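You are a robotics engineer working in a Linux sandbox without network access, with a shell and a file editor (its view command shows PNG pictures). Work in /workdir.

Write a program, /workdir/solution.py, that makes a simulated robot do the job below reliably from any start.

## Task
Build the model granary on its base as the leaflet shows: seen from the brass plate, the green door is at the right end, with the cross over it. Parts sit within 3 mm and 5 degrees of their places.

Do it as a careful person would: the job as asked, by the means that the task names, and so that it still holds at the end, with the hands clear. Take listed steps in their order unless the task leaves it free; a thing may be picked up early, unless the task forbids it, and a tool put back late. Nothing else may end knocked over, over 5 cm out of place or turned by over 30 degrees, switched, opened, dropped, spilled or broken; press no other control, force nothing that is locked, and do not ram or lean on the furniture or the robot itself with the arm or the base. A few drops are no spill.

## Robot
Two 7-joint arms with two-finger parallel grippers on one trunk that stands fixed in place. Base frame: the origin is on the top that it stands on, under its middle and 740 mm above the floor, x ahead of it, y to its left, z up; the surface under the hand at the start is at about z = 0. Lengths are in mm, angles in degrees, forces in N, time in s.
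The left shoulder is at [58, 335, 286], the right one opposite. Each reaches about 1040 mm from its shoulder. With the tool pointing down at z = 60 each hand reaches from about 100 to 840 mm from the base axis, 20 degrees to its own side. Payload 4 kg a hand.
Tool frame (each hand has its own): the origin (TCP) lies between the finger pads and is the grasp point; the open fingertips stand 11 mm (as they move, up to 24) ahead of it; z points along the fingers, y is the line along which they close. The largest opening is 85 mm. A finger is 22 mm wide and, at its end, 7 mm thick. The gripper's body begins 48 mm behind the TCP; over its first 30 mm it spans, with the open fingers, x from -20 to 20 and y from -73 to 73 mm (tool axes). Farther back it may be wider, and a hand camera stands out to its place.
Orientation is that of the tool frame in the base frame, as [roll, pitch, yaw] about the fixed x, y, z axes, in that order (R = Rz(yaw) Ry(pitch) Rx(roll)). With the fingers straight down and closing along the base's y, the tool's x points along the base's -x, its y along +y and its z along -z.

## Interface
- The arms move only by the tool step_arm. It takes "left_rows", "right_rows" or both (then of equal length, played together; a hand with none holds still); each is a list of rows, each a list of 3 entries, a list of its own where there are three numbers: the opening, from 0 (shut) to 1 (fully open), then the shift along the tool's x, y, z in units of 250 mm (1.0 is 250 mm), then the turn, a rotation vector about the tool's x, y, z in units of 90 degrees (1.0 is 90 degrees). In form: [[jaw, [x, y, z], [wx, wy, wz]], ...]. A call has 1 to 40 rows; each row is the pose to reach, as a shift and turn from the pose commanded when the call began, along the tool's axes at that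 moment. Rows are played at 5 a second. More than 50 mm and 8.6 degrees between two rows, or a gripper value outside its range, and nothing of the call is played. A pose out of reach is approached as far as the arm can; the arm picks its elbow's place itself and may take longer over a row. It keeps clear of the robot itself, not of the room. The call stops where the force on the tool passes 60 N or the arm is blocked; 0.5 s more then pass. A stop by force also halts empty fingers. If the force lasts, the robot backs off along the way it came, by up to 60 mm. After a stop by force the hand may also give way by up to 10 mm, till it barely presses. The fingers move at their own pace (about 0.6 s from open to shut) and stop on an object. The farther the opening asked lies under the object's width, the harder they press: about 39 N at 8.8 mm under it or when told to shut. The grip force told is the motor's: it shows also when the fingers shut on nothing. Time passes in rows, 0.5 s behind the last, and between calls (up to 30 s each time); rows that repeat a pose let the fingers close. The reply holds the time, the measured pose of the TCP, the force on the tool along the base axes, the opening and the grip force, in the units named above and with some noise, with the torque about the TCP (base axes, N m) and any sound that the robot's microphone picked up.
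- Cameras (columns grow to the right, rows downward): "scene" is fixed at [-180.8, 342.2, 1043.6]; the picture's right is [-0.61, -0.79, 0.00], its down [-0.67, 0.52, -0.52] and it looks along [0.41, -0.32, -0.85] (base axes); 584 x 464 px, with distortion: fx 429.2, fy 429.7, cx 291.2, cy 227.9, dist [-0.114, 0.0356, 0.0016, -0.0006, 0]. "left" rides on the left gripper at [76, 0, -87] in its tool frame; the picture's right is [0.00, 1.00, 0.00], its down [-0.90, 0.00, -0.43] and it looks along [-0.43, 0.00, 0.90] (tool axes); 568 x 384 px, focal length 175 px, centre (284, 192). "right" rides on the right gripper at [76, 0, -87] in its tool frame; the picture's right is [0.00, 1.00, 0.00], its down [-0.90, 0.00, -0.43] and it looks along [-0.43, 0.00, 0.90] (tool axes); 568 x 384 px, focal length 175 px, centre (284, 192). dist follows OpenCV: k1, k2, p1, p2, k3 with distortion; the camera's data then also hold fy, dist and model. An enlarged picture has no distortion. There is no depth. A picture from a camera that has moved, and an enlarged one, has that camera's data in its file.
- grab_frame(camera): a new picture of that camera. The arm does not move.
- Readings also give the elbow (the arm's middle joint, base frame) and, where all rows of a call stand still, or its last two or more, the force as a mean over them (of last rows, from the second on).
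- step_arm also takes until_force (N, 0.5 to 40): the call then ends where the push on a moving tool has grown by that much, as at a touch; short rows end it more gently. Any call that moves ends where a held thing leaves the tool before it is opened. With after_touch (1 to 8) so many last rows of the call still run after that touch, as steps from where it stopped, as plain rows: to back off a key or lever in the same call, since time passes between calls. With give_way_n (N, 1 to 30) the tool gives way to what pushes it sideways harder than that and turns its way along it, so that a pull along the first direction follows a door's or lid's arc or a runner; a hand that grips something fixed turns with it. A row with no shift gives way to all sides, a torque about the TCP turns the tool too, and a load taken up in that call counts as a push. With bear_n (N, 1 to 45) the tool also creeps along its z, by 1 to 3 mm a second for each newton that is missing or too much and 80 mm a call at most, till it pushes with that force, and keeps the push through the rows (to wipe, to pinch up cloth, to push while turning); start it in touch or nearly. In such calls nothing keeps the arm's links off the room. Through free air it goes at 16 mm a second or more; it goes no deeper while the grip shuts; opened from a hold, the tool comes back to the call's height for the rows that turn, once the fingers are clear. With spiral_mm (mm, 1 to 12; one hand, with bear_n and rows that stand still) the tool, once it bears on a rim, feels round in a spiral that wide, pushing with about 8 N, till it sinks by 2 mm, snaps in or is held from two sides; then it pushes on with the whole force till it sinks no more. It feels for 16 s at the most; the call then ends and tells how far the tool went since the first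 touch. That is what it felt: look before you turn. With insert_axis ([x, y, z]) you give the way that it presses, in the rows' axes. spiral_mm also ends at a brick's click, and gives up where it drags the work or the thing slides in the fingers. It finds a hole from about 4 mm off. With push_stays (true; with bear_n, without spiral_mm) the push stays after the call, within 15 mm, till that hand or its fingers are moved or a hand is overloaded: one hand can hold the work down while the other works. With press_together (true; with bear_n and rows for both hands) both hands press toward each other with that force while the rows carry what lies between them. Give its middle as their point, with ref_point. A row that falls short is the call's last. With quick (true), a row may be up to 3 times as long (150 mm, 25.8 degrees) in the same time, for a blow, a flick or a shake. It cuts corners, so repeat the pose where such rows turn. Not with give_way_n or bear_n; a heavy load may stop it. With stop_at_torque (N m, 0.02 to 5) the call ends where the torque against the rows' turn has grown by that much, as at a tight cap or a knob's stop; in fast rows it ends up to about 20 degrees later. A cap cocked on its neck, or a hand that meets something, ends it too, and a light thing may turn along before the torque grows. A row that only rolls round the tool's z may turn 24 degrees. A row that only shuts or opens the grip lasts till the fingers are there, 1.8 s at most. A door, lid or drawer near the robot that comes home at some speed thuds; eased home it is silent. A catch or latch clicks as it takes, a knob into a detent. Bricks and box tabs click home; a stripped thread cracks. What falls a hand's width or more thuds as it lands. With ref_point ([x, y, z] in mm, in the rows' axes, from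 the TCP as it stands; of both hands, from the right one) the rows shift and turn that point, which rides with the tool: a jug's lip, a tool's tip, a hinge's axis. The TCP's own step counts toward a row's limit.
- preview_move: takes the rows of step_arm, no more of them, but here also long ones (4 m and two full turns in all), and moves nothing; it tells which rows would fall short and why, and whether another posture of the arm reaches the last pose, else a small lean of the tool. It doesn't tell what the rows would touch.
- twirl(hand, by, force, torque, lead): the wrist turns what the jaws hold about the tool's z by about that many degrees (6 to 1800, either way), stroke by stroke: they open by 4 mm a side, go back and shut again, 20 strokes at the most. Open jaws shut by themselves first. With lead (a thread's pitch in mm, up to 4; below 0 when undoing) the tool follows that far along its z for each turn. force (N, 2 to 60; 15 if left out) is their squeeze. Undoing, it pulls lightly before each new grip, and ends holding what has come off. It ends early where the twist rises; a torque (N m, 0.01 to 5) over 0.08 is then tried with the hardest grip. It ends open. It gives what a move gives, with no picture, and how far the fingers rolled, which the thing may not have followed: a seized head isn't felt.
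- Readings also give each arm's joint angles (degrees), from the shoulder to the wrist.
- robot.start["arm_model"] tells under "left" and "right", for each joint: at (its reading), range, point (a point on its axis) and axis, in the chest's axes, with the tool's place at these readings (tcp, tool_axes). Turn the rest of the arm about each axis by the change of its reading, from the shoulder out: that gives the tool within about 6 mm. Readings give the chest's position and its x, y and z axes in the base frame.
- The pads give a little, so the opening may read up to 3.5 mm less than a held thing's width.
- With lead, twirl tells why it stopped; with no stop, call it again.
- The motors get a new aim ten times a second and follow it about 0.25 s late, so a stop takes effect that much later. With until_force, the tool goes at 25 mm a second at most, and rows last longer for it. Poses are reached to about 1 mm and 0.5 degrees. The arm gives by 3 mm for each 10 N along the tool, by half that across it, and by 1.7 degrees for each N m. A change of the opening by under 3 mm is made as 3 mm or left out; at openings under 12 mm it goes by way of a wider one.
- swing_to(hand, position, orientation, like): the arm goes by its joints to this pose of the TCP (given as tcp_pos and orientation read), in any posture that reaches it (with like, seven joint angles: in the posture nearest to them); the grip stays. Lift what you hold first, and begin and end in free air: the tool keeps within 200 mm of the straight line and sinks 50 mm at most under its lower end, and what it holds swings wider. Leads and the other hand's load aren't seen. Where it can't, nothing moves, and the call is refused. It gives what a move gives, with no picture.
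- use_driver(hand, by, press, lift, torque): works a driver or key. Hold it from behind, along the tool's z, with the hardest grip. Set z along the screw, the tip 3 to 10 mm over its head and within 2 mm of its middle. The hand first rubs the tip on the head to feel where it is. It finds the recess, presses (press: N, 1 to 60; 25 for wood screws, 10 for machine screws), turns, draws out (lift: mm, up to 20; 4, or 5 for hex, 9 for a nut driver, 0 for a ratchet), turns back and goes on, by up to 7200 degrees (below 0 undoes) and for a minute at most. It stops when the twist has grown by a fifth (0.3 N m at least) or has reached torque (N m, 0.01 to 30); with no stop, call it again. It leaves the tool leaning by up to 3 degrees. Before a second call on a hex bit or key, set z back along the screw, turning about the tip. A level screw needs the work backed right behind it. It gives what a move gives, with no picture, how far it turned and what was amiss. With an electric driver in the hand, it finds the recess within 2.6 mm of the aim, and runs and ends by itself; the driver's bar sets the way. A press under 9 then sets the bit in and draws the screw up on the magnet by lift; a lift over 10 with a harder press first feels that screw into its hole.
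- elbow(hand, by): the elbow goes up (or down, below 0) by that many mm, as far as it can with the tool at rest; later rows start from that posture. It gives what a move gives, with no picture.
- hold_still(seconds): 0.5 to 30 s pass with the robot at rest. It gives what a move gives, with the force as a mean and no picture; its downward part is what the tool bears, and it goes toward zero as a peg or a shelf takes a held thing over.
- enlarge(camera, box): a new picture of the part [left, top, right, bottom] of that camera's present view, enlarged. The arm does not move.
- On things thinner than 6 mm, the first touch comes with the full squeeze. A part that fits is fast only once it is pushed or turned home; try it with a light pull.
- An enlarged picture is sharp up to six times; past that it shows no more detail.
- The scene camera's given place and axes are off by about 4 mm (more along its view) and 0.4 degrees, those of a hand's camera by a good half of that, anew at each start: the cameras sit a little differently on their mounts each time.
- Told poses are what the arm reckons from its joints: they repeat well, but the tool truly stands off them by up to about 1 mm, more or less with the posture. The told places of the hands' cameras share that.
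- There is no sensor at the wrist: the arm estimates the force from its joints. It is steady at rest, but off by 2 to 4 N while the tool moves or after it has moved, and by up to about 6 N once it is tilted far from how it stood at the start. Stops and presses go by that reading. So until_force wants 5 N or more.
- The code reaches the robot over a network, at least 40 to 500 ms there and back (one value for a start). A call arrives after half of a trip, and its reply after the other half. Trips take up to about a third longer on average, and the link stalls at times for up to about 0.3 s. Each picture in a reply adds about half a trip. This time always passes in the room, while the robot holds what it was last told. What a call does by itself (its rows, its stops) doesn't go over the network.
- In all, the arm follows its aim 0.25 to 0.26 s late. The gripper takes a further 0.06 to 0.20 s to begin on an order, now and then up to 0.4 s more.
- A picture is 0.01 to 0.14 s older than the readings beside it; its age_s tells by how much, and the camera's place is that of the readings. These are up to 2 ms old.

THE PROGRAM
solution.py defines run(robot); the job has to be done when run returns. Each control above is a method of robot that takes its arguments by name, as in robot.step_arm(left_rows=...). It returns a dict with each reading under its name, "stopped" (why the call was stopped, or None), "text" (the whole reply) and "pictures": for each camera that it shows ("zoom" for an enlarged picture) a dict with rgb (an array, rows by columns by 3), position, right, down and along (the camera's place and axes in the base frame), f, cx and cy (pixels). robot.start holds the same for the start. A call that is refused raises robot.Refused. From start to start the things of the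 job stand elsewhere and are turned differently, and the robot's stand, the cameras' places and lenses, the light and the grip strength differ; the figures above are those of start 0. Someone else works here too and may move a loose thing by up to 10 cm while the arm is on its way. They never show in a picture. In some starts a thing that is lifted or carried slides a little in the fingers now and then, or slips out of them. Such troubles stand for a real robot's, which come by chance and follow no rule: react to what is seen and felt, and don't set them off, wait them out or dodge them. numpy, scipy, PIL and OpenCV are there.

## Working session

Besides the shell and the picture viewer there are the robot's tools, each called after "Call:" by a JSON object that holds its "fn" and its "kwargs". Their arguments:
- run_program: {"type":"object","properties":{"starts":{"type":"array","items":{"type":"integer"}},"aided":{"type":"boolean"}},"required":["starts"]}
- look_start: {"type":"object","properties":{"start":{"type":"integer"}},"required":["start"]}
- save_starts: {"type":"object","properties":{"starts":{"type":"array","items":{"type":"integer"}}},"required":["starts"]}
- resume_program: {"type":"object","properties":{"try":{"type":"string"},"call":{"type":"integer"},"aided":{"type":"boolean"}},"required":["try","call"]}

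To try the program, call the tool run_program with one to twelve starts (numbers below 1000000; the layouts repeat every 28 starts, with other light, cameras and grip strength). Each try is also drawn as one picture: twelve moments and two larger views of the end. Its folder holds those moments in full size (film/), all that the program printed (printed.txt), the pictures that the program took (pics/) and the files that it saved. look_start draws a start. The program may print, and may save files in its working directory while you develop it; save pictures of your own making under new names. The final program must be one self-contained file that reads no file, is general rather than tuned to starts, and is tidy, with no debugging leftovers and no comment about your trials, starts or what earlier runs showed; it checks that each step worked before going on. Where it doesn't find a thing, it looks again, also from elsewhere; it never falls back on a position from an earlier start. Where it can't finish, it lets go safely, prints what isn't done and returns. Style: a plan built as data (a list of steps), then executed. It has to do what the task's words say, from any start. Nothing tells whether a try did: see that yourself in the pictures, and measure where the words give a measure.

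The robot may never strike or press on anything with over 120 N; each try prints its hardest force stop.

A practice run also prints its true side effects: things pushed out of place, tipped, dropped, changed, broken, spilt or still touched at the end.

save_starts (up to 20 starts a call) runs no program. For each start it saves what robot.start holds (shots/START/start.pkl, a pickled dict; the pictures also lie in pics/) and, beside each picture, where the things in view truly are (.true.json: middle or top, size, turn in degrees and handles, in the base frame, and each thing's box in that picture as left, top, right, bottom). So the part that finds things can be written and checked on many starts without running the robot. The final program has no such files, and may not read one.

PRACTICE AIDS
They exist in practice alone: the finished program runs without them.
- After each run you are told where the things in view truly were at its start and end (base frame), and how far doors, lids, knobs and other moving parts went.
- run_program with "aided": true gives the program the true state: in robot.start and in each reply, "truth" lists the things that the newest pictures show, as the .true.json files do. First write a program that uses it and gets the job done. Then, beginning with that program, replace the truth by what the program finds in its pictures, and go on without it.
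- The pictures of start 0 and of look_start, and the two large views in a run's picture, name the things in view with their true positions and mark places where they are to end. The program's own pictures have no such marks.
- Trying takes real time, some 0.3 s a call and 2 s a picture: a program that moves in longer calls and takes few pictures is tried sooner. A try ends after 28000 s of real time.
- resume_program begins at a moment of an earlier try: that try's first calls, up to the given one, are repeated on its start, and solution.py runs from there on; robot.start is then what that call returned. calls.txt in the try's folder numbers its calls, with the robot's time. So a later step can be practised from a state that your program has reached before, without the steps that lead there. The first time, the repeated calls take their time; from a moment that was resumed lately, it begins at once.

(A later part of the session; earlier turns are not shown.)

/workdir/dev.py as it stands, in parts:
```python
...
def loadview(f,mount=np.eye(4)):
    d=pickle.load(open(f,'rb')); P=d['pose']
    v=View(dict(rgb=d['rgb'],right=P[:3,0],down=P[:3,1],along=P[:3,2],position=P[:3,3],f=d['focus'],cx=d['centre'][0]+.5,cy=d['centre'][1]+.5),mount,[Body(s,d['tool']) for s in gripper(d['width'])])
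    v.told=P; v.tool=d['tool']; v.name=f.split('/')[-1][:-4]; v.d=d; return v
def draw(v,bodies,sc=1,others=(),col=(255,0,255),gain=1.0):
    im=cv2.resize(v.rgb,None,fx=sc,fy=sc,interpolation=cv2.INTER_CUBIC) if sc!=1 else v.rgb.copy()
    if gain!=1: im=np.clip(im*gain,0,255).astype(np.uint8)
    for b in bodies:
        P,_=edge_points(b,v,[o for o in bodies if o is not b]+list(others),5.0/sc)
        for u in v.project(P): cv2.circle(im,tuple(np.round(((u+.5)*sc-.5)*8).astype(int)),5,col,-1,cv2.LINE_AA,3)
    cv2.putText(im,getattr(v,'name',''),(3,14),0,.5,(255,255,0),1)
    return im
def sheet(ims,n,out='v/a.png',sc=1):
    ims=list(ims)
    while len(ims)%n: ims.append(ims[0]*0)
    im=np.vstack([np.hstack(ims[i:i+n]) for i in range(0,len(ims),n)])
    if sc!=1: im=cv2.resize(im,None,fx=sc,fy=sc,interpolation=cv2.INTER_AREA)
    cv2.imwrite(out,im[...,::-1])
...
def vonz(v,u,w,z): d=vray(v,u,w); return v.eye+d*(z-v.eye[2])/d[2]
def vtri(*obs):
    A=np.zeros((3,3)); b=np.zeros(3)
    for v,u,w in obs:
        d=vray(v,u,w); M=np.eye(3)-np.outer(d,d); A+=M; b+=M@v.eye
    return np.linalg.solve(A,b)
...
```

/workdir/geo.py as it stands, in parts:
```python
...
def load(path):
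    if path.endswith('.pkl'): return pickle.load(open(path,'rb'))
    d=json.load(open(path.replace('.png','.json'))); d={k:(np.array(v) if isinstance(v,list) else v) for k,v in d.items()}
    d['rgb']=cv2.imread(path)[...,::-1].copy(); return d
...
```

```bash
cd /workdir && cat src/d_fit.py src/f_arm.py dev.py devtail.py
```

```text
# ---------------------------------------------------------------- pictures and fitting shapes to them

class View:
    """A picture with its camera's pose (x right, y down, z ahead) and whatever of the robot is in the way."""

    def __init__(self, picture, mount=np.eye(4), screens=()):
        self.rgb = picture["rgb"]
        self.pose = np.eye(4)
        self.pose[:3] = np.column_stack([picture[key] for key in ("right", "down", "along", "position")])
        self.pose = self.pose @ mount
        self.eye = self.pose[:3, 3]
        self.focus = picture["f"]
        self.centre = np.array([picture["cx"], picture["cy"]]) - 0.5
        self.size = np.array(self.rgb.shape[1::-1])
        self.screens = list(screens)
        self._smooth = None

    def project(self, points):
        local = (points - self.eye) @ self.pose[:3, :3]
        return self.centre + self.focus * local[..., :2] / np.maximum(local[..., 2:], 1e-3)

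    def shows(self, pixels, margin=0):
        return ((pixels >= margin) & (pixels <= self.size - 1 - margin)).all(-1)

    def colours(self, pixels):
        if self._smooth is None:
            self._smooth = cv2.GaussianBlur(self.rgb.astype(np.float32), (0, 0), 0.7)
        flat = pixels.reshape(len(pixels), -1, 2).astype(np.float32)
        found = cv2.remap(self._smooth, flat, None, cv2.INTER_LINEAR, borderMode=cv2.BORDER_REPLICATE)
        return found.reshape(pixels.shape[:-1] + (3,))


Trace = namedtuple("Trace", "points pixels normals levers contrast scale")
Fit = namedtuple("Fit", "pose support count")


def edge_points(body, view, others, pitch):
    """Points on those edges of a body that the view shows, and the stretch of edge that each stands for."""
    shape, pose = body
    ends, normals = carry(pose, shape.edges[:, :2]), shape.edges[:, 2:] @ pose[:3, :3].T
    facing = np.einsum("ekj,ej->ek", normals, unit(view.eye - ends.mean(1)))
    sharp = np.einsum("ej,ej->e", normals[:, 0], normals[:, 1])
    sharp = (sharp < 0.8) | (sharp > 0.99999)
    ends = ends[(facing.max(1) > 0.08) & sharp | (facing.max(1) > 0) & (facing.min(1) <= 0) & ~sharp]
    ends = ends[((ends - view.eye) @ view.pose[:3, 2] > 20).all(1)]
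    lengths = np.linalg.norm(np.diff(view.project(ends), axis=1)[:, 0], axis=1)
    counts = np.where(lengths > 1.0, np.clip(np.round(lengths / pitch), 1, 300), 0).astype(int)
    edge = np.repeat(np.arange(len(ends)), counts)
    stretch = (ends[edge, 1] - ends[edge, 0]) / counts[edge, None]
    points = ends[edge, 0] + stretch * (np.arange(len(edge)) - (np.cumsum(counts) - counts)[edge] + 0.5)[:, None]
    keep = view.shows(view.project(points), 3)
    keep[keep] = ~hidden(view.eye, points[keep], [body, *others, *view.screens])
    return points[keep], stretch[keep]


def trace(body, view, others, reach, pitch):
    """The contrast across a body's edges, out to reach pixels, and how a move of the body shifts each edge."""
    points, stretch = edge_points(body, view, others, pitch)
    if not len(points):
        return None
    pixels = view.project(points)
    along = view.project(points + stretch / 2) - view.project(points - stretch / 2)
    normals = unit(along) @ np.array([[0.0, 1.0], [-1.0, 0.0]])
    across = np.arange(-reach - 1, reach + 2)[:, None, None] * normals[:, None, None]
    strips = pixels[:, None, None] + across + np.linspace(-0.4, 0.4, 5)[:, None] * along[:, None, None]
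    profile = view.colours(strips).mean(2)
    contrast = np.linalg.norm(profile[:, 2:] - profile[:, :-2], axis=2) / (0.02 * profile[:, 1:-1].mean(2) + 2.0)
    pull = np.stack([((view.project(points + 0.01 * axis) - pixels) * normals).sum(1) / 0.01 for axis in np.eye(3)], 1)
    levers = np.hstack([pull, np.radians(np.cross(points - body.pose[:3, 3], pull))])
    return Trace(points, pixels, normals, levers, contrast, np.linalg.norm(pull, axis=1))


def traces(body, views, others, reach, pitch=7.0):
    found = [one for one in (trace(body, view, others, reach, pitch) for view in views) if one]
    return Trace(*map(np.concatenate, zip(*found))) if found else None


def edginess(contrast):
    """From 0 for grain to 1 for a plain edge."""
    return contrast ** 2 / (contrast ** 2 + 9.0)


def nearest_edges(found):
    """For each point, the offset in pixels of the edge that suits it best, and how plain that edge is."""
    contrast = found.contrast
    reach = contrast.shape[1] // 2
    before, middle, after = contrast[:, :-2], contrast[:, 1:-1], contrast[:, 2:]
    offsets = np.arange(1 - reach, reach)
    merit = np.where((middle >= before) & (middle > after), edginess(middle), 0.0)
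    rows, best = np.arange(len(merit)), (merit * np.exp(-(offsets / reach) ** 2 * 1.5)).argmax(1)
    before, middle, after = before[rows, best], middle[rows, best], after[rows, best]
    fraction = np.clip((after - before) / np.maximum(2 * (2 * middle - before - after), 1e-6), -0.5, 0.5)
    return offsets[best] + fraction, merit[rows, best]


def search(body, views, others, axes):
    """The best pose within the moves spanned by the columns of axes, by random trials on a blurred edge score."""
    dice = np.random.default_rng(0)
    pose = body.pose
    for share in (1.0, 0.35):
        probe = traces(Body(body.shape, pose), views, others, 1, 14.0)
        if probe is None:
            break
        reach = int(np.clip(np.percentile(np.abs(probe.levers @ axes).sum(1), 80) * share, 4, 90))
        found = traces(Body(body.shape, pose), views, others, reach, max(7.0, len(probe.points) / 25.0))
        merit = edginess(found.contrast)
        merit = merit * (found.contrast >= ndimage.maximum_filter1d(found.contrast, 3, axis=1))
        merit = ndimage.maximum_filter1d(merit, 1 + 2 * (reach // 20), axis=1)
        merit = np.pad(ndimage.gaussian_filter1d(merit, 0.6 + reach / 25, axis=1), ((0, 0), (1, 1)))
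        levers = (found.levers @ axes).astype(np.float32)
        rows = np.arange(len(merit)) * merit.shape[1]
        trials = dice.uniform(-share, share, (4000, axes.shape[1]))
        trials[0] = 0.0
        for spread in (0.12, 0.05, 0.02, 0.0):
            places = np.clip(trials.astype(np.float32) @ levers.T + (reach + 1.5), 0, 2 * reach + 2).astype(int)
            scores = merit.ravel()[places + rows].mean(1) * (1.0 - 0.05 * (trials ** 2).mean(1))
            best = trials[np.argsort(-scores)[:20]]
            trials = np.vstack([best, best.repeat(40, 0) + dice.normal(0, spread * share, (800, axes.shape[1]))])
        pose = nudge(pose, axes @ best[0])
    return pose


def settle(body, views, others, axes, prior):
    """The pose that lays the body's edges on the nearest ones in the views, staying loosely near the prior."""
    pose, support, count = body.pose, 0.0, 0
    for reach in (6, 4, 3):
        found = traces(Body(body.shape, pose), views, others, reach)
        if found is None:
            return Fit(pose, 0.0, 0)
        offsets, merit = nearest_edges(found)
        levers = found.levers @ axes
        strayed = np.linalg.lstsq(axes, offset(prior, pose), rcond=None)[0]
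        step = np.zeros(axes.shape[1])
        for _ in range(6):
            weights = merit / (1.0 + ((offsets - levers @ step) / (reach / 4)) ** 2) ** 2 / 4.0
            step = np.linalg.solve((levers.T * weights) @ levers + np.eye(len(step)), (levers.T * weights) @ offsets - strayed)
        pose = nudge(pose, axes @ step)
        support, count = np.mean(merit * np.exp(-((offsets - levers @ step) / 1.5) ** 2)), len(merit)
    return Fit(pose, support, count)


def freedom(slack, frame=np.eye(4)):
    """Moves of the given sizes along and about a frame's axes, as columns; a size of zero leaves one out."""
    return (np.kron(np.eye(2), frame[:3, :3]) * slack)[:, np.array(slack) > 0]


def fit(body, views, others, wide, fine):
    """Search for a body within the wide moves, then settle it with the fine ones."""
    pose = body.pose if wide is None else search(body, views, others, wide)
    return settle(Body(body.shape, pose), views, others, fine, pose)


# ---------------------------------------------------------------- one arm

DOWN = np.diag([-1.0, 1.0, -1.0, 1.0])
LENS = np.array([[0.0, -0.902, -0.4317, 75.3], [1.0, 0.0, 0.0, 0.0], [0.0, -0.4317, 0.902, -87.1], [0.0, 0.0, 0.0, 1.0]])
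UPPER_ARM, FOREARM = 421.0, 314.5


def between(start, end, step):
    """Poses along the straight way from one pose to another, the last included."""
    move = offset(start, end)
    count = int(max(1, np.ceil(np.linalg.norm(move[:3]) / step), np.ceil(np.linalg.norm(move[3:]) / 7.0)))
    return [nudge(start, move * k / count) for k in range(1, count + 1)]


class Arm:
    """Moves one hand, and takes its pictures."""

    def __init__(self, robot, name):
        self.robot, self.name = robot, name
        model = robot.start["arm_model"][name]
        self.shoulder = np.array([*model["point"][0][:2], model["point"][1][2]]) + robot.start["chest position"]
        self.side = np.sign(self.shoulder[1])
        self.mount = np.eye(4)
        self.load = None
        self.read(robot.start)
        self.aim, self.jaw = self.pose, min(self.width, OPENING)

    def read(self, reply):
        self.pose = shift(*reply[self.name + "_tcp_pos"])
        self.pose[:3, :3] = Rotation.from_euler("xyz", reply[self.name + "_orientation"], degrees=True).as_matrix()
        self.width = reply[self.name + "_gripper_width"]
        self.squeeze = reply[self.name + "_finger_force"]
        self.force = np.array(reply[self.name + "_ft_force"])
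        self.joints = np.array(reply[self.name + "_joint angles"])
        self.elbow = np.array(reply[self.name + "_elbow"])

    def rows(self, poses):
        rows, spin = [], np.zeros(3)
        for pose in poses:
            move = offset(np.eye(4), inverse(self.aim) @ pose)
            spin = min((move[3:] + 360.0 * k * unit(move[3:]) for k in (0, -1, 1)), key=lambda s: np.linalg.norm(s - spin))
            rows.append([self.jaw / OPENING, (move[:3] / 250).tolist(), (spin / 90).tolist()])
        return {self.name + "_rows": rows}

    def can_follow(self, poses):
        """Whether the robot's own preview finds the poses in reach and clear of itself."""
        try:
            reply = self.robot.preview_move(**self.rows(poses))
        except self.robot.Refused:
            return False
        return not any("short" in key for key in reply)

    def follow(self, poses, **options):
        """Play the poses as rows; returns why the arm stopped early, if it did."""
        while poses:
            count = next((k for k, pose in enumerate(poses[:40]) if apart(self.aim, pose)[1] > 120.0), 40)
            part, poses = poses[:count], poses[count:]
            reply = self.robot.step_arm(**self.rows(part), **options)
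            self.read(reply)
            distance, angle = apart(self.pose, part[-1])
            if reply["stopped"] or distance > 4.0 or angle > 2.0:
                self.aim = self.pose
                return reply["stopped"] or "fell short"
            self.aim = part[-1]
        return None

    def move(self, goal, step=40.0, **options):
        return self.follow(between(self.aim, goal, step), **options)

    def set_jaw(self, width):
        self.jaw = float(np.clip(width, 0.0, OPENING))
        self.follow([self.aim])

    def polar(self, pose):
        """A pose about the shoulder: radius, azimuth, height, the tool's lean (two) and its spin from mid range."""
        reach = pose[:2, 3] - self.shoulder[:2]
        local = turn(z=-bearing(reach)) @ pose
        axis = np.cross(-UP, local[:3, 2])
        lean = unit(axis) * np.degrees(np.arctan2(np.linalg.norm(axis), -local[2, 2]))
        spin = bearing((turn(*-lean) @ local)[:3, 0])
        return np.array([np.linalg.norm(reach), bearing(reach), pose[2, 3], lean[0], lean[1], spin])

    def cartesian(self, polar):
        radius, azimuth, height, lean_x, lean_y, spin = polar
        foot = shift(*self.shoulder[:2]) @ turn(z=azimuth) @ shift(radius, 0.0, height)
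        return foot @ turn(lean_x, lean_y) @ turn(z=spin + 180.0) @ DOWN

    def polar_now(self):
        polar = self.polar(self.aim)
        wound = -self.side * (self.joints[6] + self.joints[4] * np.cos(np.radians(self.joints[5])))
        polar[5] = wound + wrap(polar[5] - wound)
        return polar

    def strain(self, pose):
        """How awkward the best posture for a pose is: about 0 for an easy one, infinite for none."""
        tool = pose[:3, 2]
        reach = pose[:3, 3] - WRIST * tool - self.shoulder
        span = np.linalg.norm(reach)
        if not 252.0 < span < 728.0:
            return np.inf
        ahead = reach / span
        side = unit(np.cross(UP, ahead))
        out = (span ** 2 + UPPER_ARM ** 2 - FOREARM ** 2) / (2 * span)
        swivel = np.radians(np.arange(-60.0, 61.0, 10.0))[:, None]
        elbow = out * ahead + np.sqrt(UPPER_ARM ** 2 - out ** 2) * (np.cos(swivel) * np.cross(ahead, side) + np.sin(swivel) * side)
        fore = unit(reach - elbow)
        hinge, wrist = unit(np.cross(elbow, fore)), unit(np.cross(fore, tool))
        angles = np.degrees(np.arccos(np.clip([(hinge * wrist).sum(1), fore @ tool, -wrist @ pose[:3, 1]], -1, 1)))
        cost = (swivel[:, 0] / 1.2) ** 2 + (angles[0] / 120.0) ** 2 + np.clip((20.0 - angles[1]) / 15.0, 0, None)
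        cost += np.clip((angles[1] - 100.0) / 12.0, 0, None) ** 2 + np.clip((angles[2] - 135.0) / 25.0, 0, None) ** 2
        cost[(angles[0] > 160.0) | (angles[1] > 113.0) | (angles[2] > 168.0)] = np.inf
        return cost.min() + np.clip((span - 700.0) / 28.0, 0, None) ** 2 + np.clip((275.0 - span) / 23.0, 0, None) ** 2

    def hand(self, pose=None, width=None):
        return [Body(shape, self.pose if pose is None else pose) for shape in gripper(self.width if width is None else width)]

    def enlarge(self, box_):
        picture = self.robot.enlarge(camera=self.name, box=[float(side) for side in box_])["pictures"]["zoom"]
        return View(picture, self.mount, self.hand())

    def photograph(self, points):
        """A picture enlarged as far as it can be with the points in it."""
        local = carry(inverse(self.pose @ LENS @ self.mount), points)
        size = np.array([568.0, 384.0])
        pixels = np.clip(size / 2 + 175.3 * local[:, :2] / np.maximum(local[:, 2:], 1.0), 0, size)
        half = size / 2 * np.clip((np.ptp(pixels, axis=0) / size).max(), 1 / 6, 1.0)
        middle = np.clip((pixels.min(0) + pixels.max(0)) / 2, half, size - half)
        return self.enlarge([*(middle - half), *(middle + half)])


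from core import *
import pickle, glob
from scipy.optimize import least_squares
np.set_printoptions(precision=2,suppress=True,linewidth=160)
def loadview(f,mount=np.eye(4)):
    d=pickle.load(open(f,'rb')); P=d['pose']
    v=View(dict(rgb=d['rgb'],right=P[:3,0],down=P[:3,1],along=P[:3,2],position=P[:3,3],f=d['focus'],cx=d['centre'][0]+.5,cy=d['centre'][1]+.5),mount,[Body(s,d['tool']) for s in gripper(d['width'])])
    v.told=P; v.tool=d['tool']; v.name=f.split('/')[-1][:-4]; v.d=d; return v
def draw(v,bodies,sc=1,others=(),col=(255,0,255),gain=1.0):
    im=cv2.resize(v.rgb,None,fx=sc,fy=sc,interpolation=cv2.INTER_CUBIC) if sc!=1 else v.rgb.copy()
    if gain!=1: im=np.clip(im*gain,0,255).astype(np.uint8)
    for b in bodies:
        P,_=edge_points(b,v,[o for o in bodies if o is not b]+list(others),5.0/sc)
        for u in v.project(P): cv2.circle(im,tuple(np.round(((u+.5)*sc-.5)*8).astype(int)),5,col,-1,cv2.LINE_AA,3)
    cv2.putText(im,getattr(v,'name',''),(3,14),0,.5,(255,255,0),1)
    return im
def sheet(ims,n,out='v/a.png',sc=1):
    ims=list(ims)
    while len(ims)%n: ims.append(ims[0]*0)
    im=np.vstack([np.hstack(ims[i:i+n]) for i in range(0,len(ims),n)])
    if sc!=1: im=cv2.resize(im,None,fx=sc,fy=sc,interpolation=cv2.INTER_AREA)
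    cv2.imwrite(out,im[...,::-1])
def vray(v,u,w): return unit(v.pose[:3,:3]@np.array([(u-v.centre[0])/v.focus,(w-v.centre[1])/v.focus,1]))
def vonz(v,u,w,z): d=vray(v,u,w); return v.eye+d*(z-v.eye[2])/d[2]
def vtri(*obs):
    A=np.zeros((3,3)); b=np.zeros(3)
    for v,u,w in obs:
        d=vray(v,u,w); M=np.eye(3)-np.outer(d,d); A+=M; b+=M@v.eye
    return np.linalg.solve(A,b)
def ba(fn,par,pose,views,slack=(1,1,0,0,0,1),mount=None,fixed=(),reaches=(10,6,4,3),pervis=0.4,others=()):
    """fit shape parameters, pose, (mount) and a small offset per camera pose"""
    par=dict(par); keys=[k for k in par if k not in fixed]; ax=freedom(slack,pose)
    groups=sorted({tuple(v.tool[:3,3].round(0)) for v in views}); gi=[groups.index(tuple(v.tool[:3,3].round(0))) for v in views]
    base=[v.told if mount is not None else v.pose.copy() for v in views]
    x0=np.concatenate([[par[k] for k in keys],np.zeros(ax.shape[1]),np.zeros(6),np.zeros(3*len(groups))]); x=x0.copy()
    n1=len(keys); n2=n1+ax.shape[1]; cache={}
    def state(x):
        key=tuple(x[:n1])
        if key not in cache: cache[key]=fn(**{**par,**dict(zip(keys,x[:n1]))})
        M=nudge(np.eye(4),x[n2:n2+6]) if mount is not None else np.eye(4)
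        for v,b,g in zip(views,base,gi):
            v.pose=shift(*x[n2+6+3*g:n2+9+3*g])@b@M; v.eye=v.pose[:3,3]
        return Body(cache[key],nudge(pose,ax@x[n1:n2])),M
    for reach in reaches:
        body,_=state(x); meas=[]
        for v in views:
            t=trace(body,v,list(others),reach,9.0)
            if t is None: meas.append(None); continue
            o,m=nearest_edges(t); k=m>.3
            meas.append((t.pixels[k]+t.normals[k]*o[k,None],t.points[k],np.sqrt(m[k]),t.normals[k]))
        def res(x):
            body,_=state(x); E=carry(body.pose,body.shape.edges[:,:2]); out=[]
            for v,m in zip(views,meas):
                if m is None or not len(m[0]): continue
                px,P,w,nr=m; d=E[:,1]-E[:,0]; Q=v.project(E); dq=unit(Q[:,1]-Q[:,0])
                t=np.clip(((P[:,None]-E[:,0])*d).sum(2)/(d*d).sum(1),0,1)
                dist=np.linalg.norm(P[:,None]-E[:,0]-t[...,None]*d,axis=2)+5*np.abs(nr@dq.T)
                e=dist.argmin(1); n=dq[e]@np.array([[0,1],[-1,0.]]); n*=np.sign((n*nr).sum(1))[:,None]
                out.append(((px-Q[e,0])*n).sum(1)*w)
            out+= [(x[:n1]-x0[:n1])/10,x[n2:n2+6]/[3,3,3,.3,.3,.3],x[n2+6:]/pervis*3]
            return np.concatenate(out)
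        for it in range(4):
            r=res(x); J=np.stack([(res(x+1e-2*e)-r)/1e-2 for e in np.eye(len(x))],1); J[np.abs(J)>60]=0
            w=1/(1+(r/(reach/4))**2); npri=len(x)-ax.shape[1]; w[-npri:]=1
            x=x-np.linalg.solve((J.T*w)@J+1e-3*np.eye(len(x)),(J.T*w)@r)
    body,M=state(x); par.update(zip(keys,x[:n1]))
    print({k:round(float(v),2) for k,v in par.items()}); print('pose',body.pose[:3,3],offset(np.eye(4),body.pose)[3:],'medres',np.median(np.abs(r)).round(2),'view offs rms',x[n2+6:].std().round(2))
    if mount is not None: print('mount',x[n2:n2+6], 'offs',x[n2+6:])
    return par,body,M
import pickle, time
def dump(name,view,arm,**kw):
    pickle.dump(dict(rgb=view.rgb,pose=view.pose,focus=view.focus,centre=view.centre,tool=arm.pose,width=arm.width,hand=arm.name,joints=arm.joints,**kw),open(name+'.pkl','wb'))
def arc(arm,a,b):
    n=int(max(1,np.ceil(np.linalg.norm([b[0]-a[0],np.radians(b[1]-a[1])*max(a[0],b[0]),b[2]-a[2]])/42),np.ceil((np.linalg.norm((b-a)[3:5])+abs(b[5]-a[5]+b[1]-a[1])+.3*abs(b[1]-a[1]))/7)))
    return [arm.cartesian(a+(b-a)*k/n) for k in range(1,n+1)]
def travel(arm,goal,z=260):
    a=arm.polar_now(); b=arm.polar(goal); a1=a.copy(); b1=b.copy(); a1[2]=max(a[2],z); b1[2]=max(b[2],z)
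    for q in (a1,b1):
        while not np.isfinite(arm.strain(arm.cartesian(q))) and q[0]>450: q[0]-=10
    path=arc(arm,a,a1)+arc(arm,a1,b1)+arc(arm,b1,b)
    if not arm.can_follow(path[::-3][::-1]): 
        try: why=arm.robot.preview_move(**arm.rows(path[::-3][::-1]))['text']
        except Exception as e: why=repr(e)
        print('cannot',goal[:3,3].round(),b.round(),why); return False
    r=arm.follow(path)
    if r: print('stopped',r)
    return not r
def viewpose(P,heading,dist,off,lean=0):
    "tool leaning forward by lean; the target lies off degrees ahead of the tool axis"
    R=turn(z=heading)@turn(y=-lean)@DOWN
    d=R[:3,:3]@np.array([-np.sin(np.radians(off)),0,np.cos(np.radians(off))])
    R[:3,3]=np.array(P)-d*dist-R[:3,:3]@LENS[:3,3]
    return R
```

```bash
cd /workdir && cat m1.py m2.py e6.py && ls runs/012_start0 | head -150 | tr '\n' ' '; cat shots/0/pics/*scene.true.json | head -c 3000
```

```text
from dev import *
V=[loadview(f) for f in sorted(glob.glob('runs/012_start0/base_*.pkl'))]
def base(L,W,H,px,py,s,pw,p0,p1,pt):
    return Shape([box(L,W,(0,H)),box(pw,(-W/2-pt,-W/2),(p0,p1))],[(oblong(s,s,H,x*px,y*py),UP) for x in(-1,0,1) for y in(-1,1)])
par=dict(L=270,W=140,H=22,px=78,py=29,s=15,pw=70,p0=4,p1=18,pt=1)
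P=shift(363.9,-228.3,0)@turn(z=-79.4)
par,b,M=ba(base,par,P,V,slack=(1,1,1,0,0,1),mount=1,fixed=('H','L','W','p0'),reaches=(10,8,5,3))
pickle.dump(M,open('mountR0.pkl','wb'))
L=lambda n:[loadview(f,M) for f in sorted(glob.glob(f'runs/012_start0/{n}_*.pkl'))]
ims=[]
V=L('pil')
def pil(w0,w1,z0,z1,d,z2,z3,d2,t):
    return Shape([loft(oblong(w0,w0,z0),oblong(w1,w1,z1)),loft(circle(d,z1,sides=16),circle(d,z2,sides=16),circle(d2,z3,sides=16)),box(t,t,(0,z0))])
par,b,_=ba(pil,dict(w0=22,w1=16,z0=8,z1=56,d=6,z2=74,z3=77,d2=3,t=13),shift(209,-108,0)@turn(z=5),V,fixed=('t',),reaches=(16,10,6,4))
ims+=[draw(v,[b]) for v in V[:3]]
V=L('floor')
def floor(L,W,H,d,px,py,sx,sl,sw,ml,mw,mh):
    return Shape([box(L,W,(0,H)),box(ml,mw,(H,mh))],[(circle(d,H,x*px,y*py,16),UP) for x in(-1,0,1) for y in(-1,1)]+[(oblong(sw,sl,H,x*sx),UP) for x in(-1,1)])
par,b,_=ba(floor,dict(L=232,W=100,H=10,d=8,px=78,py=29,sx=102,sl=42,sw=11,ml=46,mw=26,mh=35),shift(243,-530,0)@turn(z=25),V,slack=(1,1,1,0,0,1),fixed=('H',),reaches=(16,10,6,4))
ims+=[draw(v,[b]) for v in (V[6],V[7],V[11])]
sheet(ims,3)
sheet([draw(v,[],gain=1.3) for v in L('gab')[:9]],3,'v/b.png')
from dev import *
M=pickle.load(open('mountR0.pkl','rb'))
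L=lambda n:[loadview(f,M) for f in sorted(glob.glob(f'runs/012_start0/{n}_*.pkl'))]
V=L('gab')
def gab(g,T,t,W,z0,he,ha,yi,yo,hr,RL,RW,dw,d0,d1,sx,sa,sb):
    hi=ha-(ha-he)*yi/(W/2)
    P=[slab((T/2-t,T/2),[(-W/2,0),(W/2,0),(W/2,he),(0,ha),(-W/2,he)]),slab((-T/2,T/2-t),[(-yi,0),(yi,0),(yi,hi),(0,ha),(-yi,hi)]),box((-T/2,T/2-t),(yo,W/2),(0,hr)),box((-T/2,T/2-t),(-W/2,-yo),(0,hr))]
    A=[p+[g,0,z0] for p in P]
    door=np.array([[T/2+g+.8,y,z+z0] for y,z in[(-dw/2,d0),(dw/2,d0),(dw/2,d1),(-dw/2,d1)]])
    return Shape(A+[mirrored(p,0) for p in A]+[box(RL,RW,(0,z0))],[(door,np.array([1.,0,0]))]+[(oblong(sa,sb,z0,s*sx),UP) for s in(-1,1)])
par=dict(g=28,T=16,t=10,W=94,z0=17,he=66,ha=94,yi=35,yo=42,hr=66,RL=200,RW=66,dw=38,d0=3,d1=55,sx=76,sa=10,sb=14)
par,b,_=ba(gab,par,shift(476,-504.5,0)@turn(z=86),V,reaches=(20,14,10,6,4))
sheet([draw(v,[b],gain=1.3) for v in (V[0],V[4],V[8])]+[draw(v,[],gain=1.3) for v in L('wall')[:1]+L('wall')[2:3]+L('cross')[:2]+L('pinn')[:2]],3)
def run(robot):
    A={h:Arm(robot,h) for h in('left','right')}
    def shots(h,name,P,size,views):
        arm=A[h]
        for k,(hd,dist,off,lean) in enumerate(views):
            g=viewpose(P,hd,dist,off,lean)
            if not np.isfinite(arm.strain(g)): print('strain',name,k); continue
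            if travel(arm,g,max(180,min(g[2,3],260))):
                for j,(Q,s) in enumerate([(P,size)] if isinstance(size,int) else size):
                    dump(f'{name}_{k}_{j}',arm.photograph(np.array(Q)+np.vstack([np.eye(3),-np.eye(3)])*s/2),arm)
    B=shift(363,-229,0)@turn(z=-79)
    travel(A['left'],A['left'].cartesian([400,10,350,0,0,0]))
    shots('right','base',[363,-229,22],[([363,-229,22],290),(carry(B,[78,0,22]),90),(carry(B,[-78,0,22]),90)],[(-79,220,10,0),(-169,220,10,0),(101,220,10,0),(-100,260,20,20),(130,260,20,20),(-40,300,20,10)])
    shots('right','pil',[209,-108,38],90,[(150,190,25,20),(-160,190,25,20),(110,200,25,20),(-110,200,25,10)])
    F=shift(243,-530,0)@turn(z=25)
    shots('right','floor',[243,-530,10],[([243,-530,10],250),(carry(F,[90,0,10]),100),(carry(F,[0,0,20]),80)],[(115,200,10,0),(-155,200,10,0),(170,230,25,20),(60,230,20,15)])
    shots('right','gab',[476,-505,60],[([476,-505,60],150),([476,-505,20],240)],[(-90,270,25,15),(90,270,25,15),(176,270,15,0),(-45,280,20,20),(135,280,25,10)])
    shots('right','wall',[605,-530,45],260,[(-84,260,20,0),(96,260,20,0),(-20,280,25,15),(-50,280,25,10)])
    shots('right','cross',[557,-268,30],75,[(-40,200,25,20),(-70,200,25,10),(75,220,25,15),(20,200,25,20)])
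    shots('right','pinn',[695,-665,25],85,[(-60,240,25,15),(-5,260,25,25),(-95,220,25,10)])
    shots('right','leaf',[690,-140,100],420,[(-20,400,20,15)])
    travel(A['right'],A['right'].cartesian([400,-20,350,0,0,0]))
    shots('left','roof',[517,30,35],[([517,30,35],290),([500,130,60],70),([535,-70,60],70)],[(-80,260,15,0),(-170,260,15,0),(-70,280,25,25),(0,280,25,15),(100,280,20,10)])
    shots('left','cap',[346,172,6],55,[(-120,160,25,10),(120,160,25,10),(180,160,10,0)])
    shots('left','tray',[293,5,15],200,[(-100,250,15,0),(150,250,25,10)])
    shots('left','mast',[0,0,60],260,[(-150,400,25,20),(-110,400,25,25)])
base_0_0.pkl base_0_1.pkl base_0_2.pkl base_1_0.pkl base_1_1.pkl base_1_2.pkl base_2_0.pkl base_2_1.pkl base_2_2.pkl base_3_0.pkl base_3_1.pkl base_3_2.pkl base_4_0.pkl base_4_1.pkl base_4_2.pkl base_5_0.pkl base_5_1.pkl base_5_2.pkl calls.txt cap_0_0.pkl cap_1_0.pkl cap_2_0.pkl cross_0_0.pkl cross_1_0.pkl cross_2_0.pkl cross_3_0.pkl film film.png floor_0_0.pkl floor_0_1.pkl floor_0_2.pkl floor_1_0.pkl floor_1_1.pkl floor_1_2.pkl floor_2_0.pkl floor_2_1.pkl floor_2_2.pkl floor_3_0.pkl floor_3_1.pkl floor_3_2.pkl gab_0_0.pkl gab_0_1.pkl gab_1_0.pkl gab_1_1.pkl gab_2_0.pkl gab_2_1.pkl gab_3_0.pkl gab_3_1.pkl gab_4_0.pkl gab_4_1.pkl leaf_0_0.pkl mast_0_0.pkl mast_1_0.pkl pics pil_0_0.pkl pil_1_0.pkl pil_3_0.pkl pinn_0_0.pkl pinn_1_0.pkl pinn_2_0.pkl printed.txt roof_0_0.pkl roof_0_1.pkl roof_0_2.pkl roof_1_0.pkl roof_1_1.pkl roof_1_2.pkl roof_2_0.pkl roof_2_1.pkl roof_2_2.pkl roof_3_0.pkl roof_3_1.pkl roof_3_2.pkl roof_4_0.pkl roof_4_1.pkl roof_4_2.pkl solution.py tray_0_0.pkl tray_1_0.pkl wall_0_0.pkl wall_1_0.pkl wall_2_0.pkl wall_3_0.pkl {"time_s": 0.0, "things": [{"name": "granary base", "centre": [363.0, -229.0, 11.0], "size": [270.0, 141.0, 22.0], "yaw":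 -79.0, "tilt": 0, "foot_top_z": [0.0, 22.0], "box": [284, 142, 377, 225]}, {"name": "granary pillar", "centre": [488.0, 283.0, 39.0], "size": [22.0, 22.0, 77.0], "yaw": 127.0, "tilt": 0, "foot_top_z": [0.0, 77.0], "box": [152, 231, 165, 248]}, {"name": "pillar capstone", "centre": [379.0, -24.0, 6.0], "size": [42.0, 40.0, 11.0], "yaw": -75.0, "tilt": 0, "foot_top_z": [0.0, 11.0], "box": [266, 207, 281, 221]}, {"name": "granary pillar", "centre": [445.0, 216.0, 39.0], "size": [22.0, 22.0, 77.0], "yaw": 11.0, "tilt": 0, "foot_top_z": [0.0, 77.0], "box": [181, 229, 195, 246]}, {"name": "pillar capstone", "centre": [106.0, 88.0, 6.0], "size": [42.0, 40.0, 11.0], "yaw": -123.0, "tilt": 0, "foot_top_z": [0.0, 11.0], "box": [293, 300, 310, 316]}, {"name": "granary pillar", "centre": [159.0, -126.0, 39.0], "size": [22.0, 22.0, 77.0], "yaw": 101.0, "tilt": 0, "foot_top_z": [0.0, 77.0], "box": [346, 235, 358, 252]}, {"name": "pillar capstone", "centre": [261.0, 164.0, 6.0], "size": [42.0, 40.0, 11.0], "yaw": -109.0, "tilt": 0, "foot_top_z": [0.0, 11.0], "box": [234, 273, 250, 288]}, {"name": "granary pillar", "centre": [209.0, -108.0, 39.0], "size": [22.0, 22.0, 77.0], "yaw": 5.0, "tilt": 0, "foot_top_z": [0.0, 77.0], "box": [328, 225, 340, 243]}, {"name": "pillar capstone", "centre": [381.0, 266.0, 6.0], "size": [42.0, 40.0, 11.0], "yaw": 114.0, "tilt": 0, "foot_top_z": [0.0, 11.0], "box": [178, 261, 194, 276]}, {"name": "granary pillar", "centre": [370.0, 34.0, 39.0], "size": [22.0, 22.0, 77.0], "yaw": 52.0, "tilt": 0, "foot_top_z": [0.0, 77.0], "box": [254, 212, 263, 229]}, {"name": "pillar capstone", "centre": [346.0, 172.0, 6.0], "size": [42.0, 40.0, 11.0], "yaw": 77.0, "tilt": 0, "foot_top_z": [0.0, 11.0], "box": [214, 252, 230, 267]}, {"name": "granary pillar", "centre": [215.0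, -262.0, 39.0], "size": [22.0, 22.0, 77.0], "yaw": 179.0, "tilt": 0, "foot_top_z": [0.0, 77.0], "box": [368, 194, 380, 213]}, {"name": "pillar capstone", "centre": [193.0, 309.0, 6.0], "size": [42.0, 40.0, 11.0], "yaw": 24.0, "tilt": 0, "foot_top_z": [0.0, 11.0]}, {"name": "granary floor", "centre": [243.0, -530.0, 19.0], "size": [232.0, 100.0, 37.0], "yaw": 25.0, "tilt": 0, "foot_top_z": [0.0, 37.0], "box": [389, 136, 449, 176]}, {"name": "door gable", "centre": [478.0, -477.0, 59.0], "size": [16.0, 94.0, 104.0], "yaw": 86.0, "tilt": 0, "foot_top_z": [7.0, 111.0], "box": [355, 97, 381, 131]}, {"name": "plain gable", "centre": [474.0, -532.0, 59.0], "size": [16.0, 94.0, 104.0], "yaw": -94.0, "tilt": 0, "foot_top_z": [7.0, 111.0], "box": [370, 92, 394, 125]}]}
```

View /workdir/start0/pics/000_scene.png

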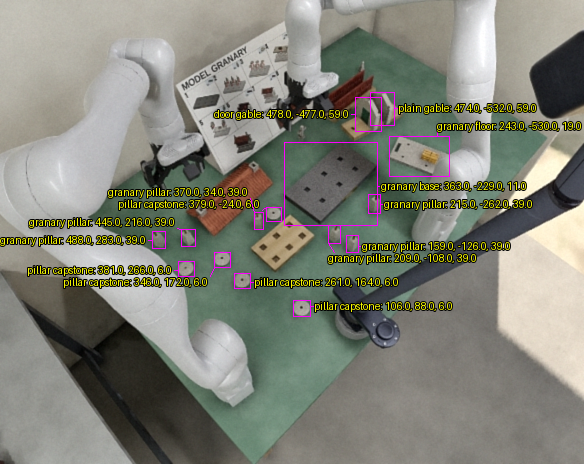

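```bash
cd /workdir && cat > m3.py <<'EOF'
from dev import *
M=pickle.load(open('mountR0.pkl','rb'))
L=lambda n,M=M:[loadview(f,M) for f in sorted(glob.glob(f'runs/012_start0/{n}_*.pkl'))]
sheet([draw(v,[],gain=1.4) for v in L('wall')],2,'v/a.png')
sheet([draw(v,[],gain=1.2) for v in L('cross')+L('pinn')+L('cap')[:2]],3,'v/b.png')
sheet([draw(v,[],gain=1.2) for v in [L('roof')[k] for k in (0,1,2,6,7,9,10,12,14)]],3,'v/c.png')
EOF
python m3.py
```

```text
(no output)
```

View /workdir/v/a.png

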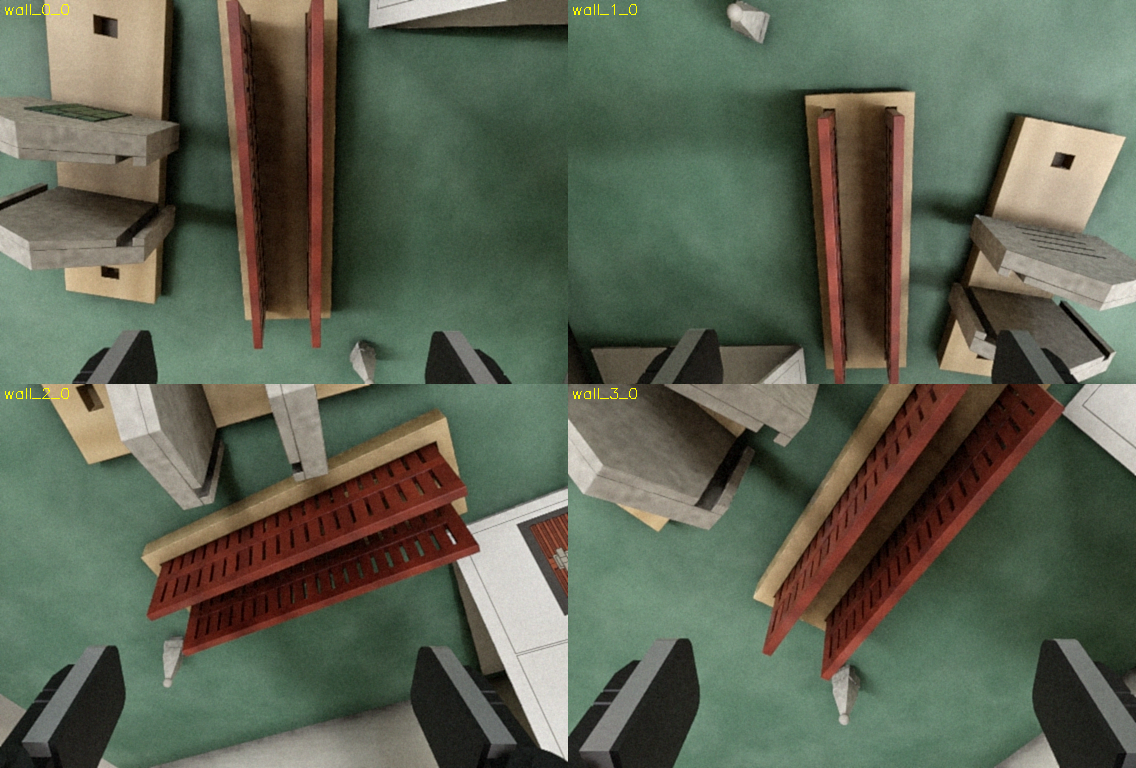

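View /workdir/v/b.png

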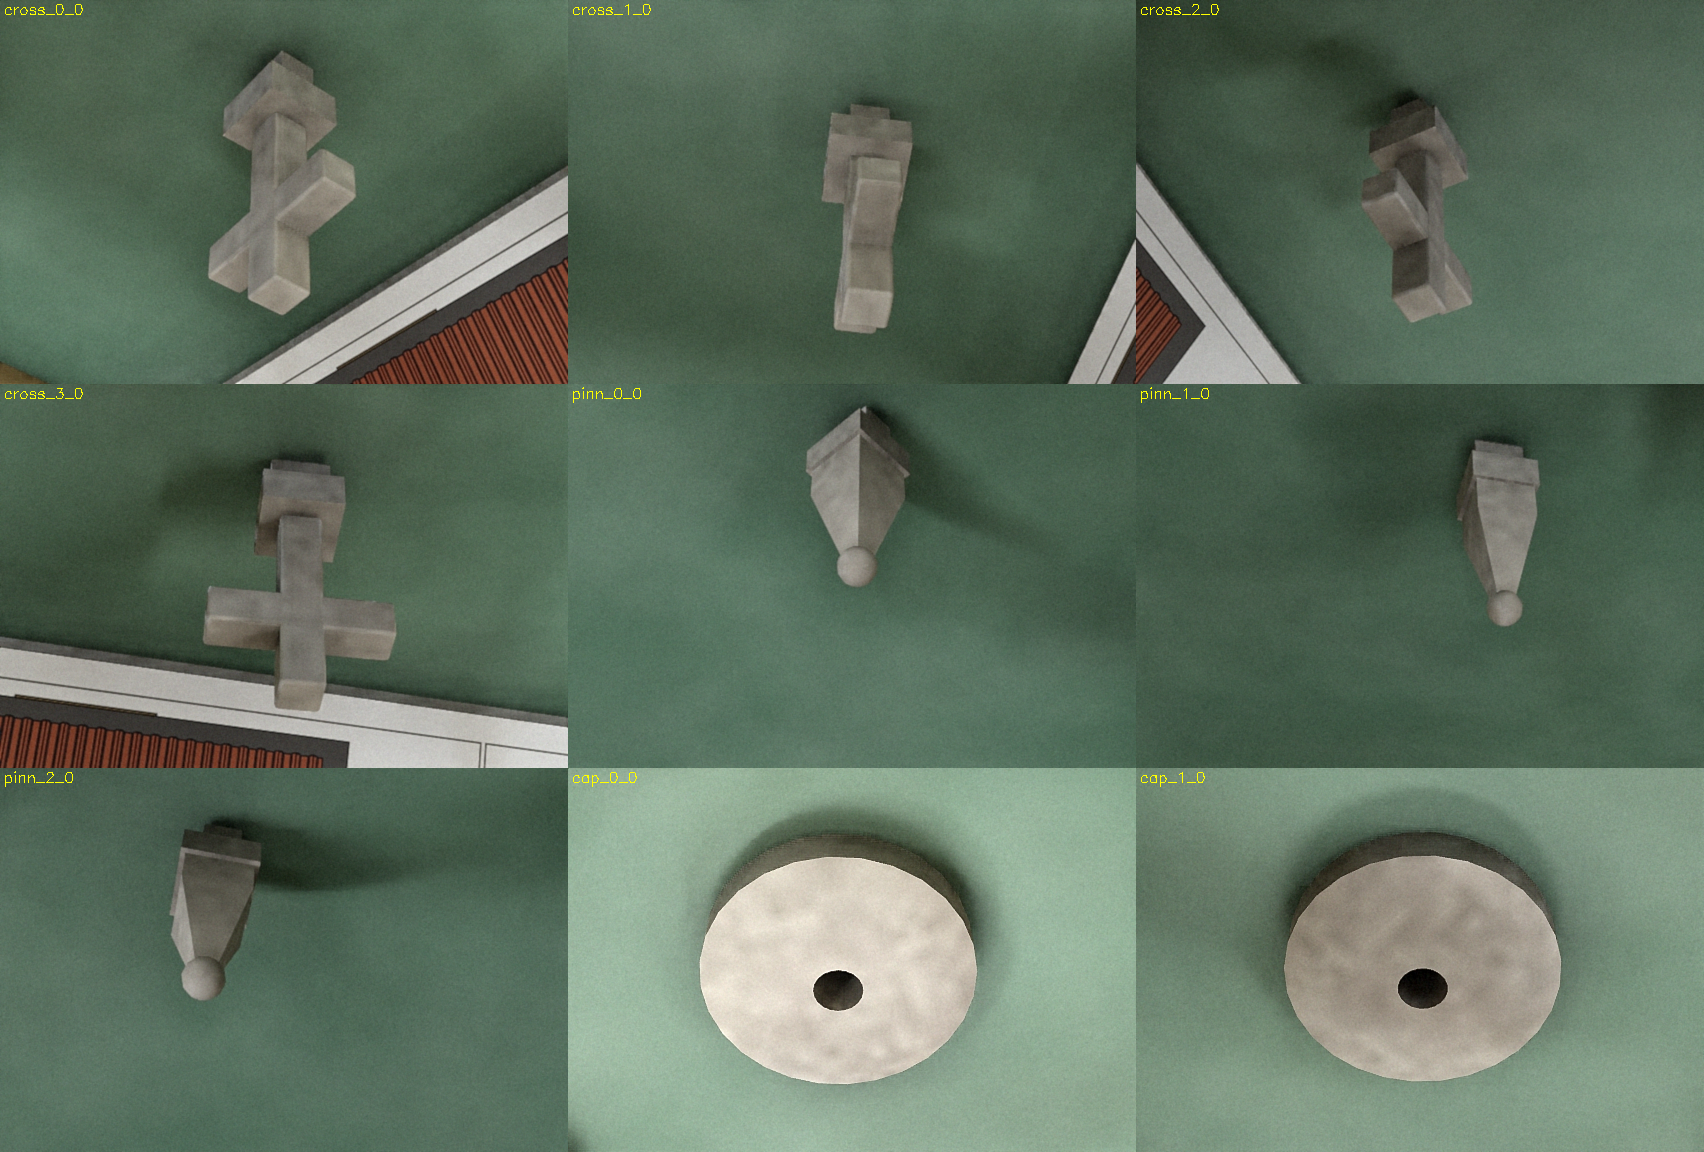

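View /workdir/v/c.png

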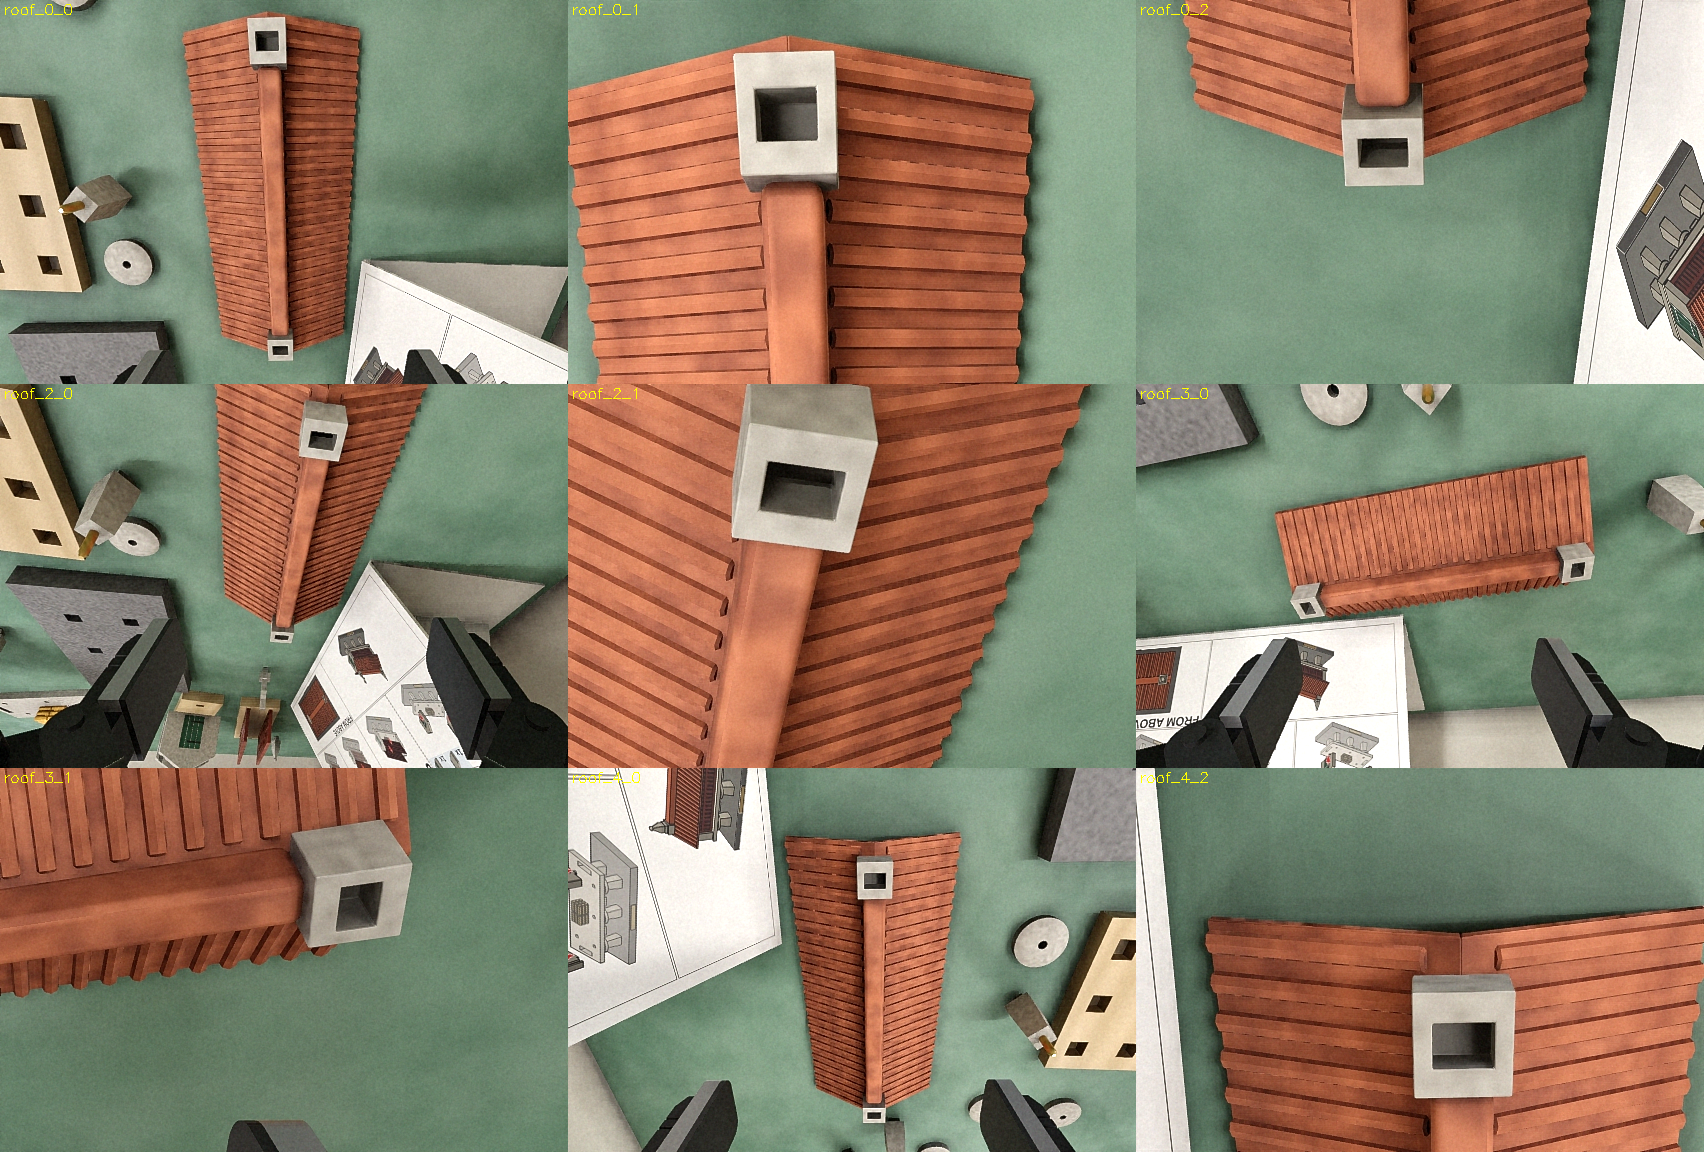

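```bash
cd /workdir && cat > m3.py <<'EOF'
from dev import *
M=pickle.load(open('mountR0.pkl','rb'))
L=lambda n,M=M:[loadview(f,M) for f in sorted(glob.glob(f'runs/012_start0/{n}_*.pkl'))]
W=L('wall')
print('wall top end', vtri((W[0],258,348),(W[2],149,618-384),(W[3],767-568,654-384)), vtri((W[0],317,347),(W[2],185,655-384),(W[3],826-568,678-384)))
print('wall other', vtri((W[1],898-568,383),(W[2],479,548-384)),vtri((W[1],826-568,118),(W[0],317,347)))
print('rack', vtri((W[0],331,318),(W[1],806-568,96)),vtri((W[0],244,319),(W[1],915-568,92),(W[2],141,557-384)))
print(vtri((W[2],467,494-384),(W[1],898-568,395)), vonz(W[2],467,494-384,72), vonz(W[2],480,548-384,72), vonz(W[2],446,418-384,14))
P=L('pinn')
print('ball',vtri((P[0],856-568,566-384),(P[1],1504-1136,608-384),(P[2],203,978-768)))
C=L('cap',np.eye(4))
print('cap',vtri((C[0],838-568,990-768),(C[1],1422-1136,988-768)))
R=L('roof',np.eye(4))
print('sock',vtri((R[1],734-568,53),(R[7],732-568,536-384)),vtri((R[1],734-568,53),(R[7],749-568,424-384)),vtri((R[1],835-568,51),(R[7],877-568,442-384)),vtri((R[1],838-568,175),(R[7],850-568,553-384)))
print('sock2',vtri((R[2],1345-1136,185),(R[14],1515-1136,992-768)),vtri((R[2],1423-1136,184),(R[14],1412-1136,992-768)))
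print('corner',vtri((R[0],185,32),(R[9],1585-1136,457-384)),vtri((R[0],222,337),(R[9],1277-1136,514-384)),vtri((R[0],344,333),(R[12],786-568,838-768)))
print('ridge end',vtri((R[2],1383-1136,175),(R[14],1461-1136,934-768)), vtri((R[1],788-568,36),(R[9],1594-1136,552-384)))
EOF
python m3.py
```

```text
wall top end [ 591.94 -605.94   71.26] [ 631.96 -599.95   71.98]
wall other [ 572.16 -425.85   91.52] [ 630.62 -601.04   70.86]
rack [ 647.3  -608.64   18.93] [ 577.64 -618.06   17.87]
[ 563.53 -411.82   70.76] [ 566.2  -408.46   72.  ] [ 603.83 -402.81   72.  ] [ 550.63 -399.28   14.  ]
ball [ 681.47 -645.21   50.49]
cap [346.08 172.88  10.87]
sock [472.47 146.33  78.81] [471.07 152.23  57.7 ] [491.35 156.17  57.36] [495.57 135.68  57.03]
sock2 [515.86 -70.62  57.11] [536.21 -66.98  56.92]
corner [422.5  150.12   2.97] [467.93 -86.01   7.46] [586.7  -63.49   4.6 ]
ridge end [527.17 -76.98  41.12] [480.15 161.22  40.26]
```

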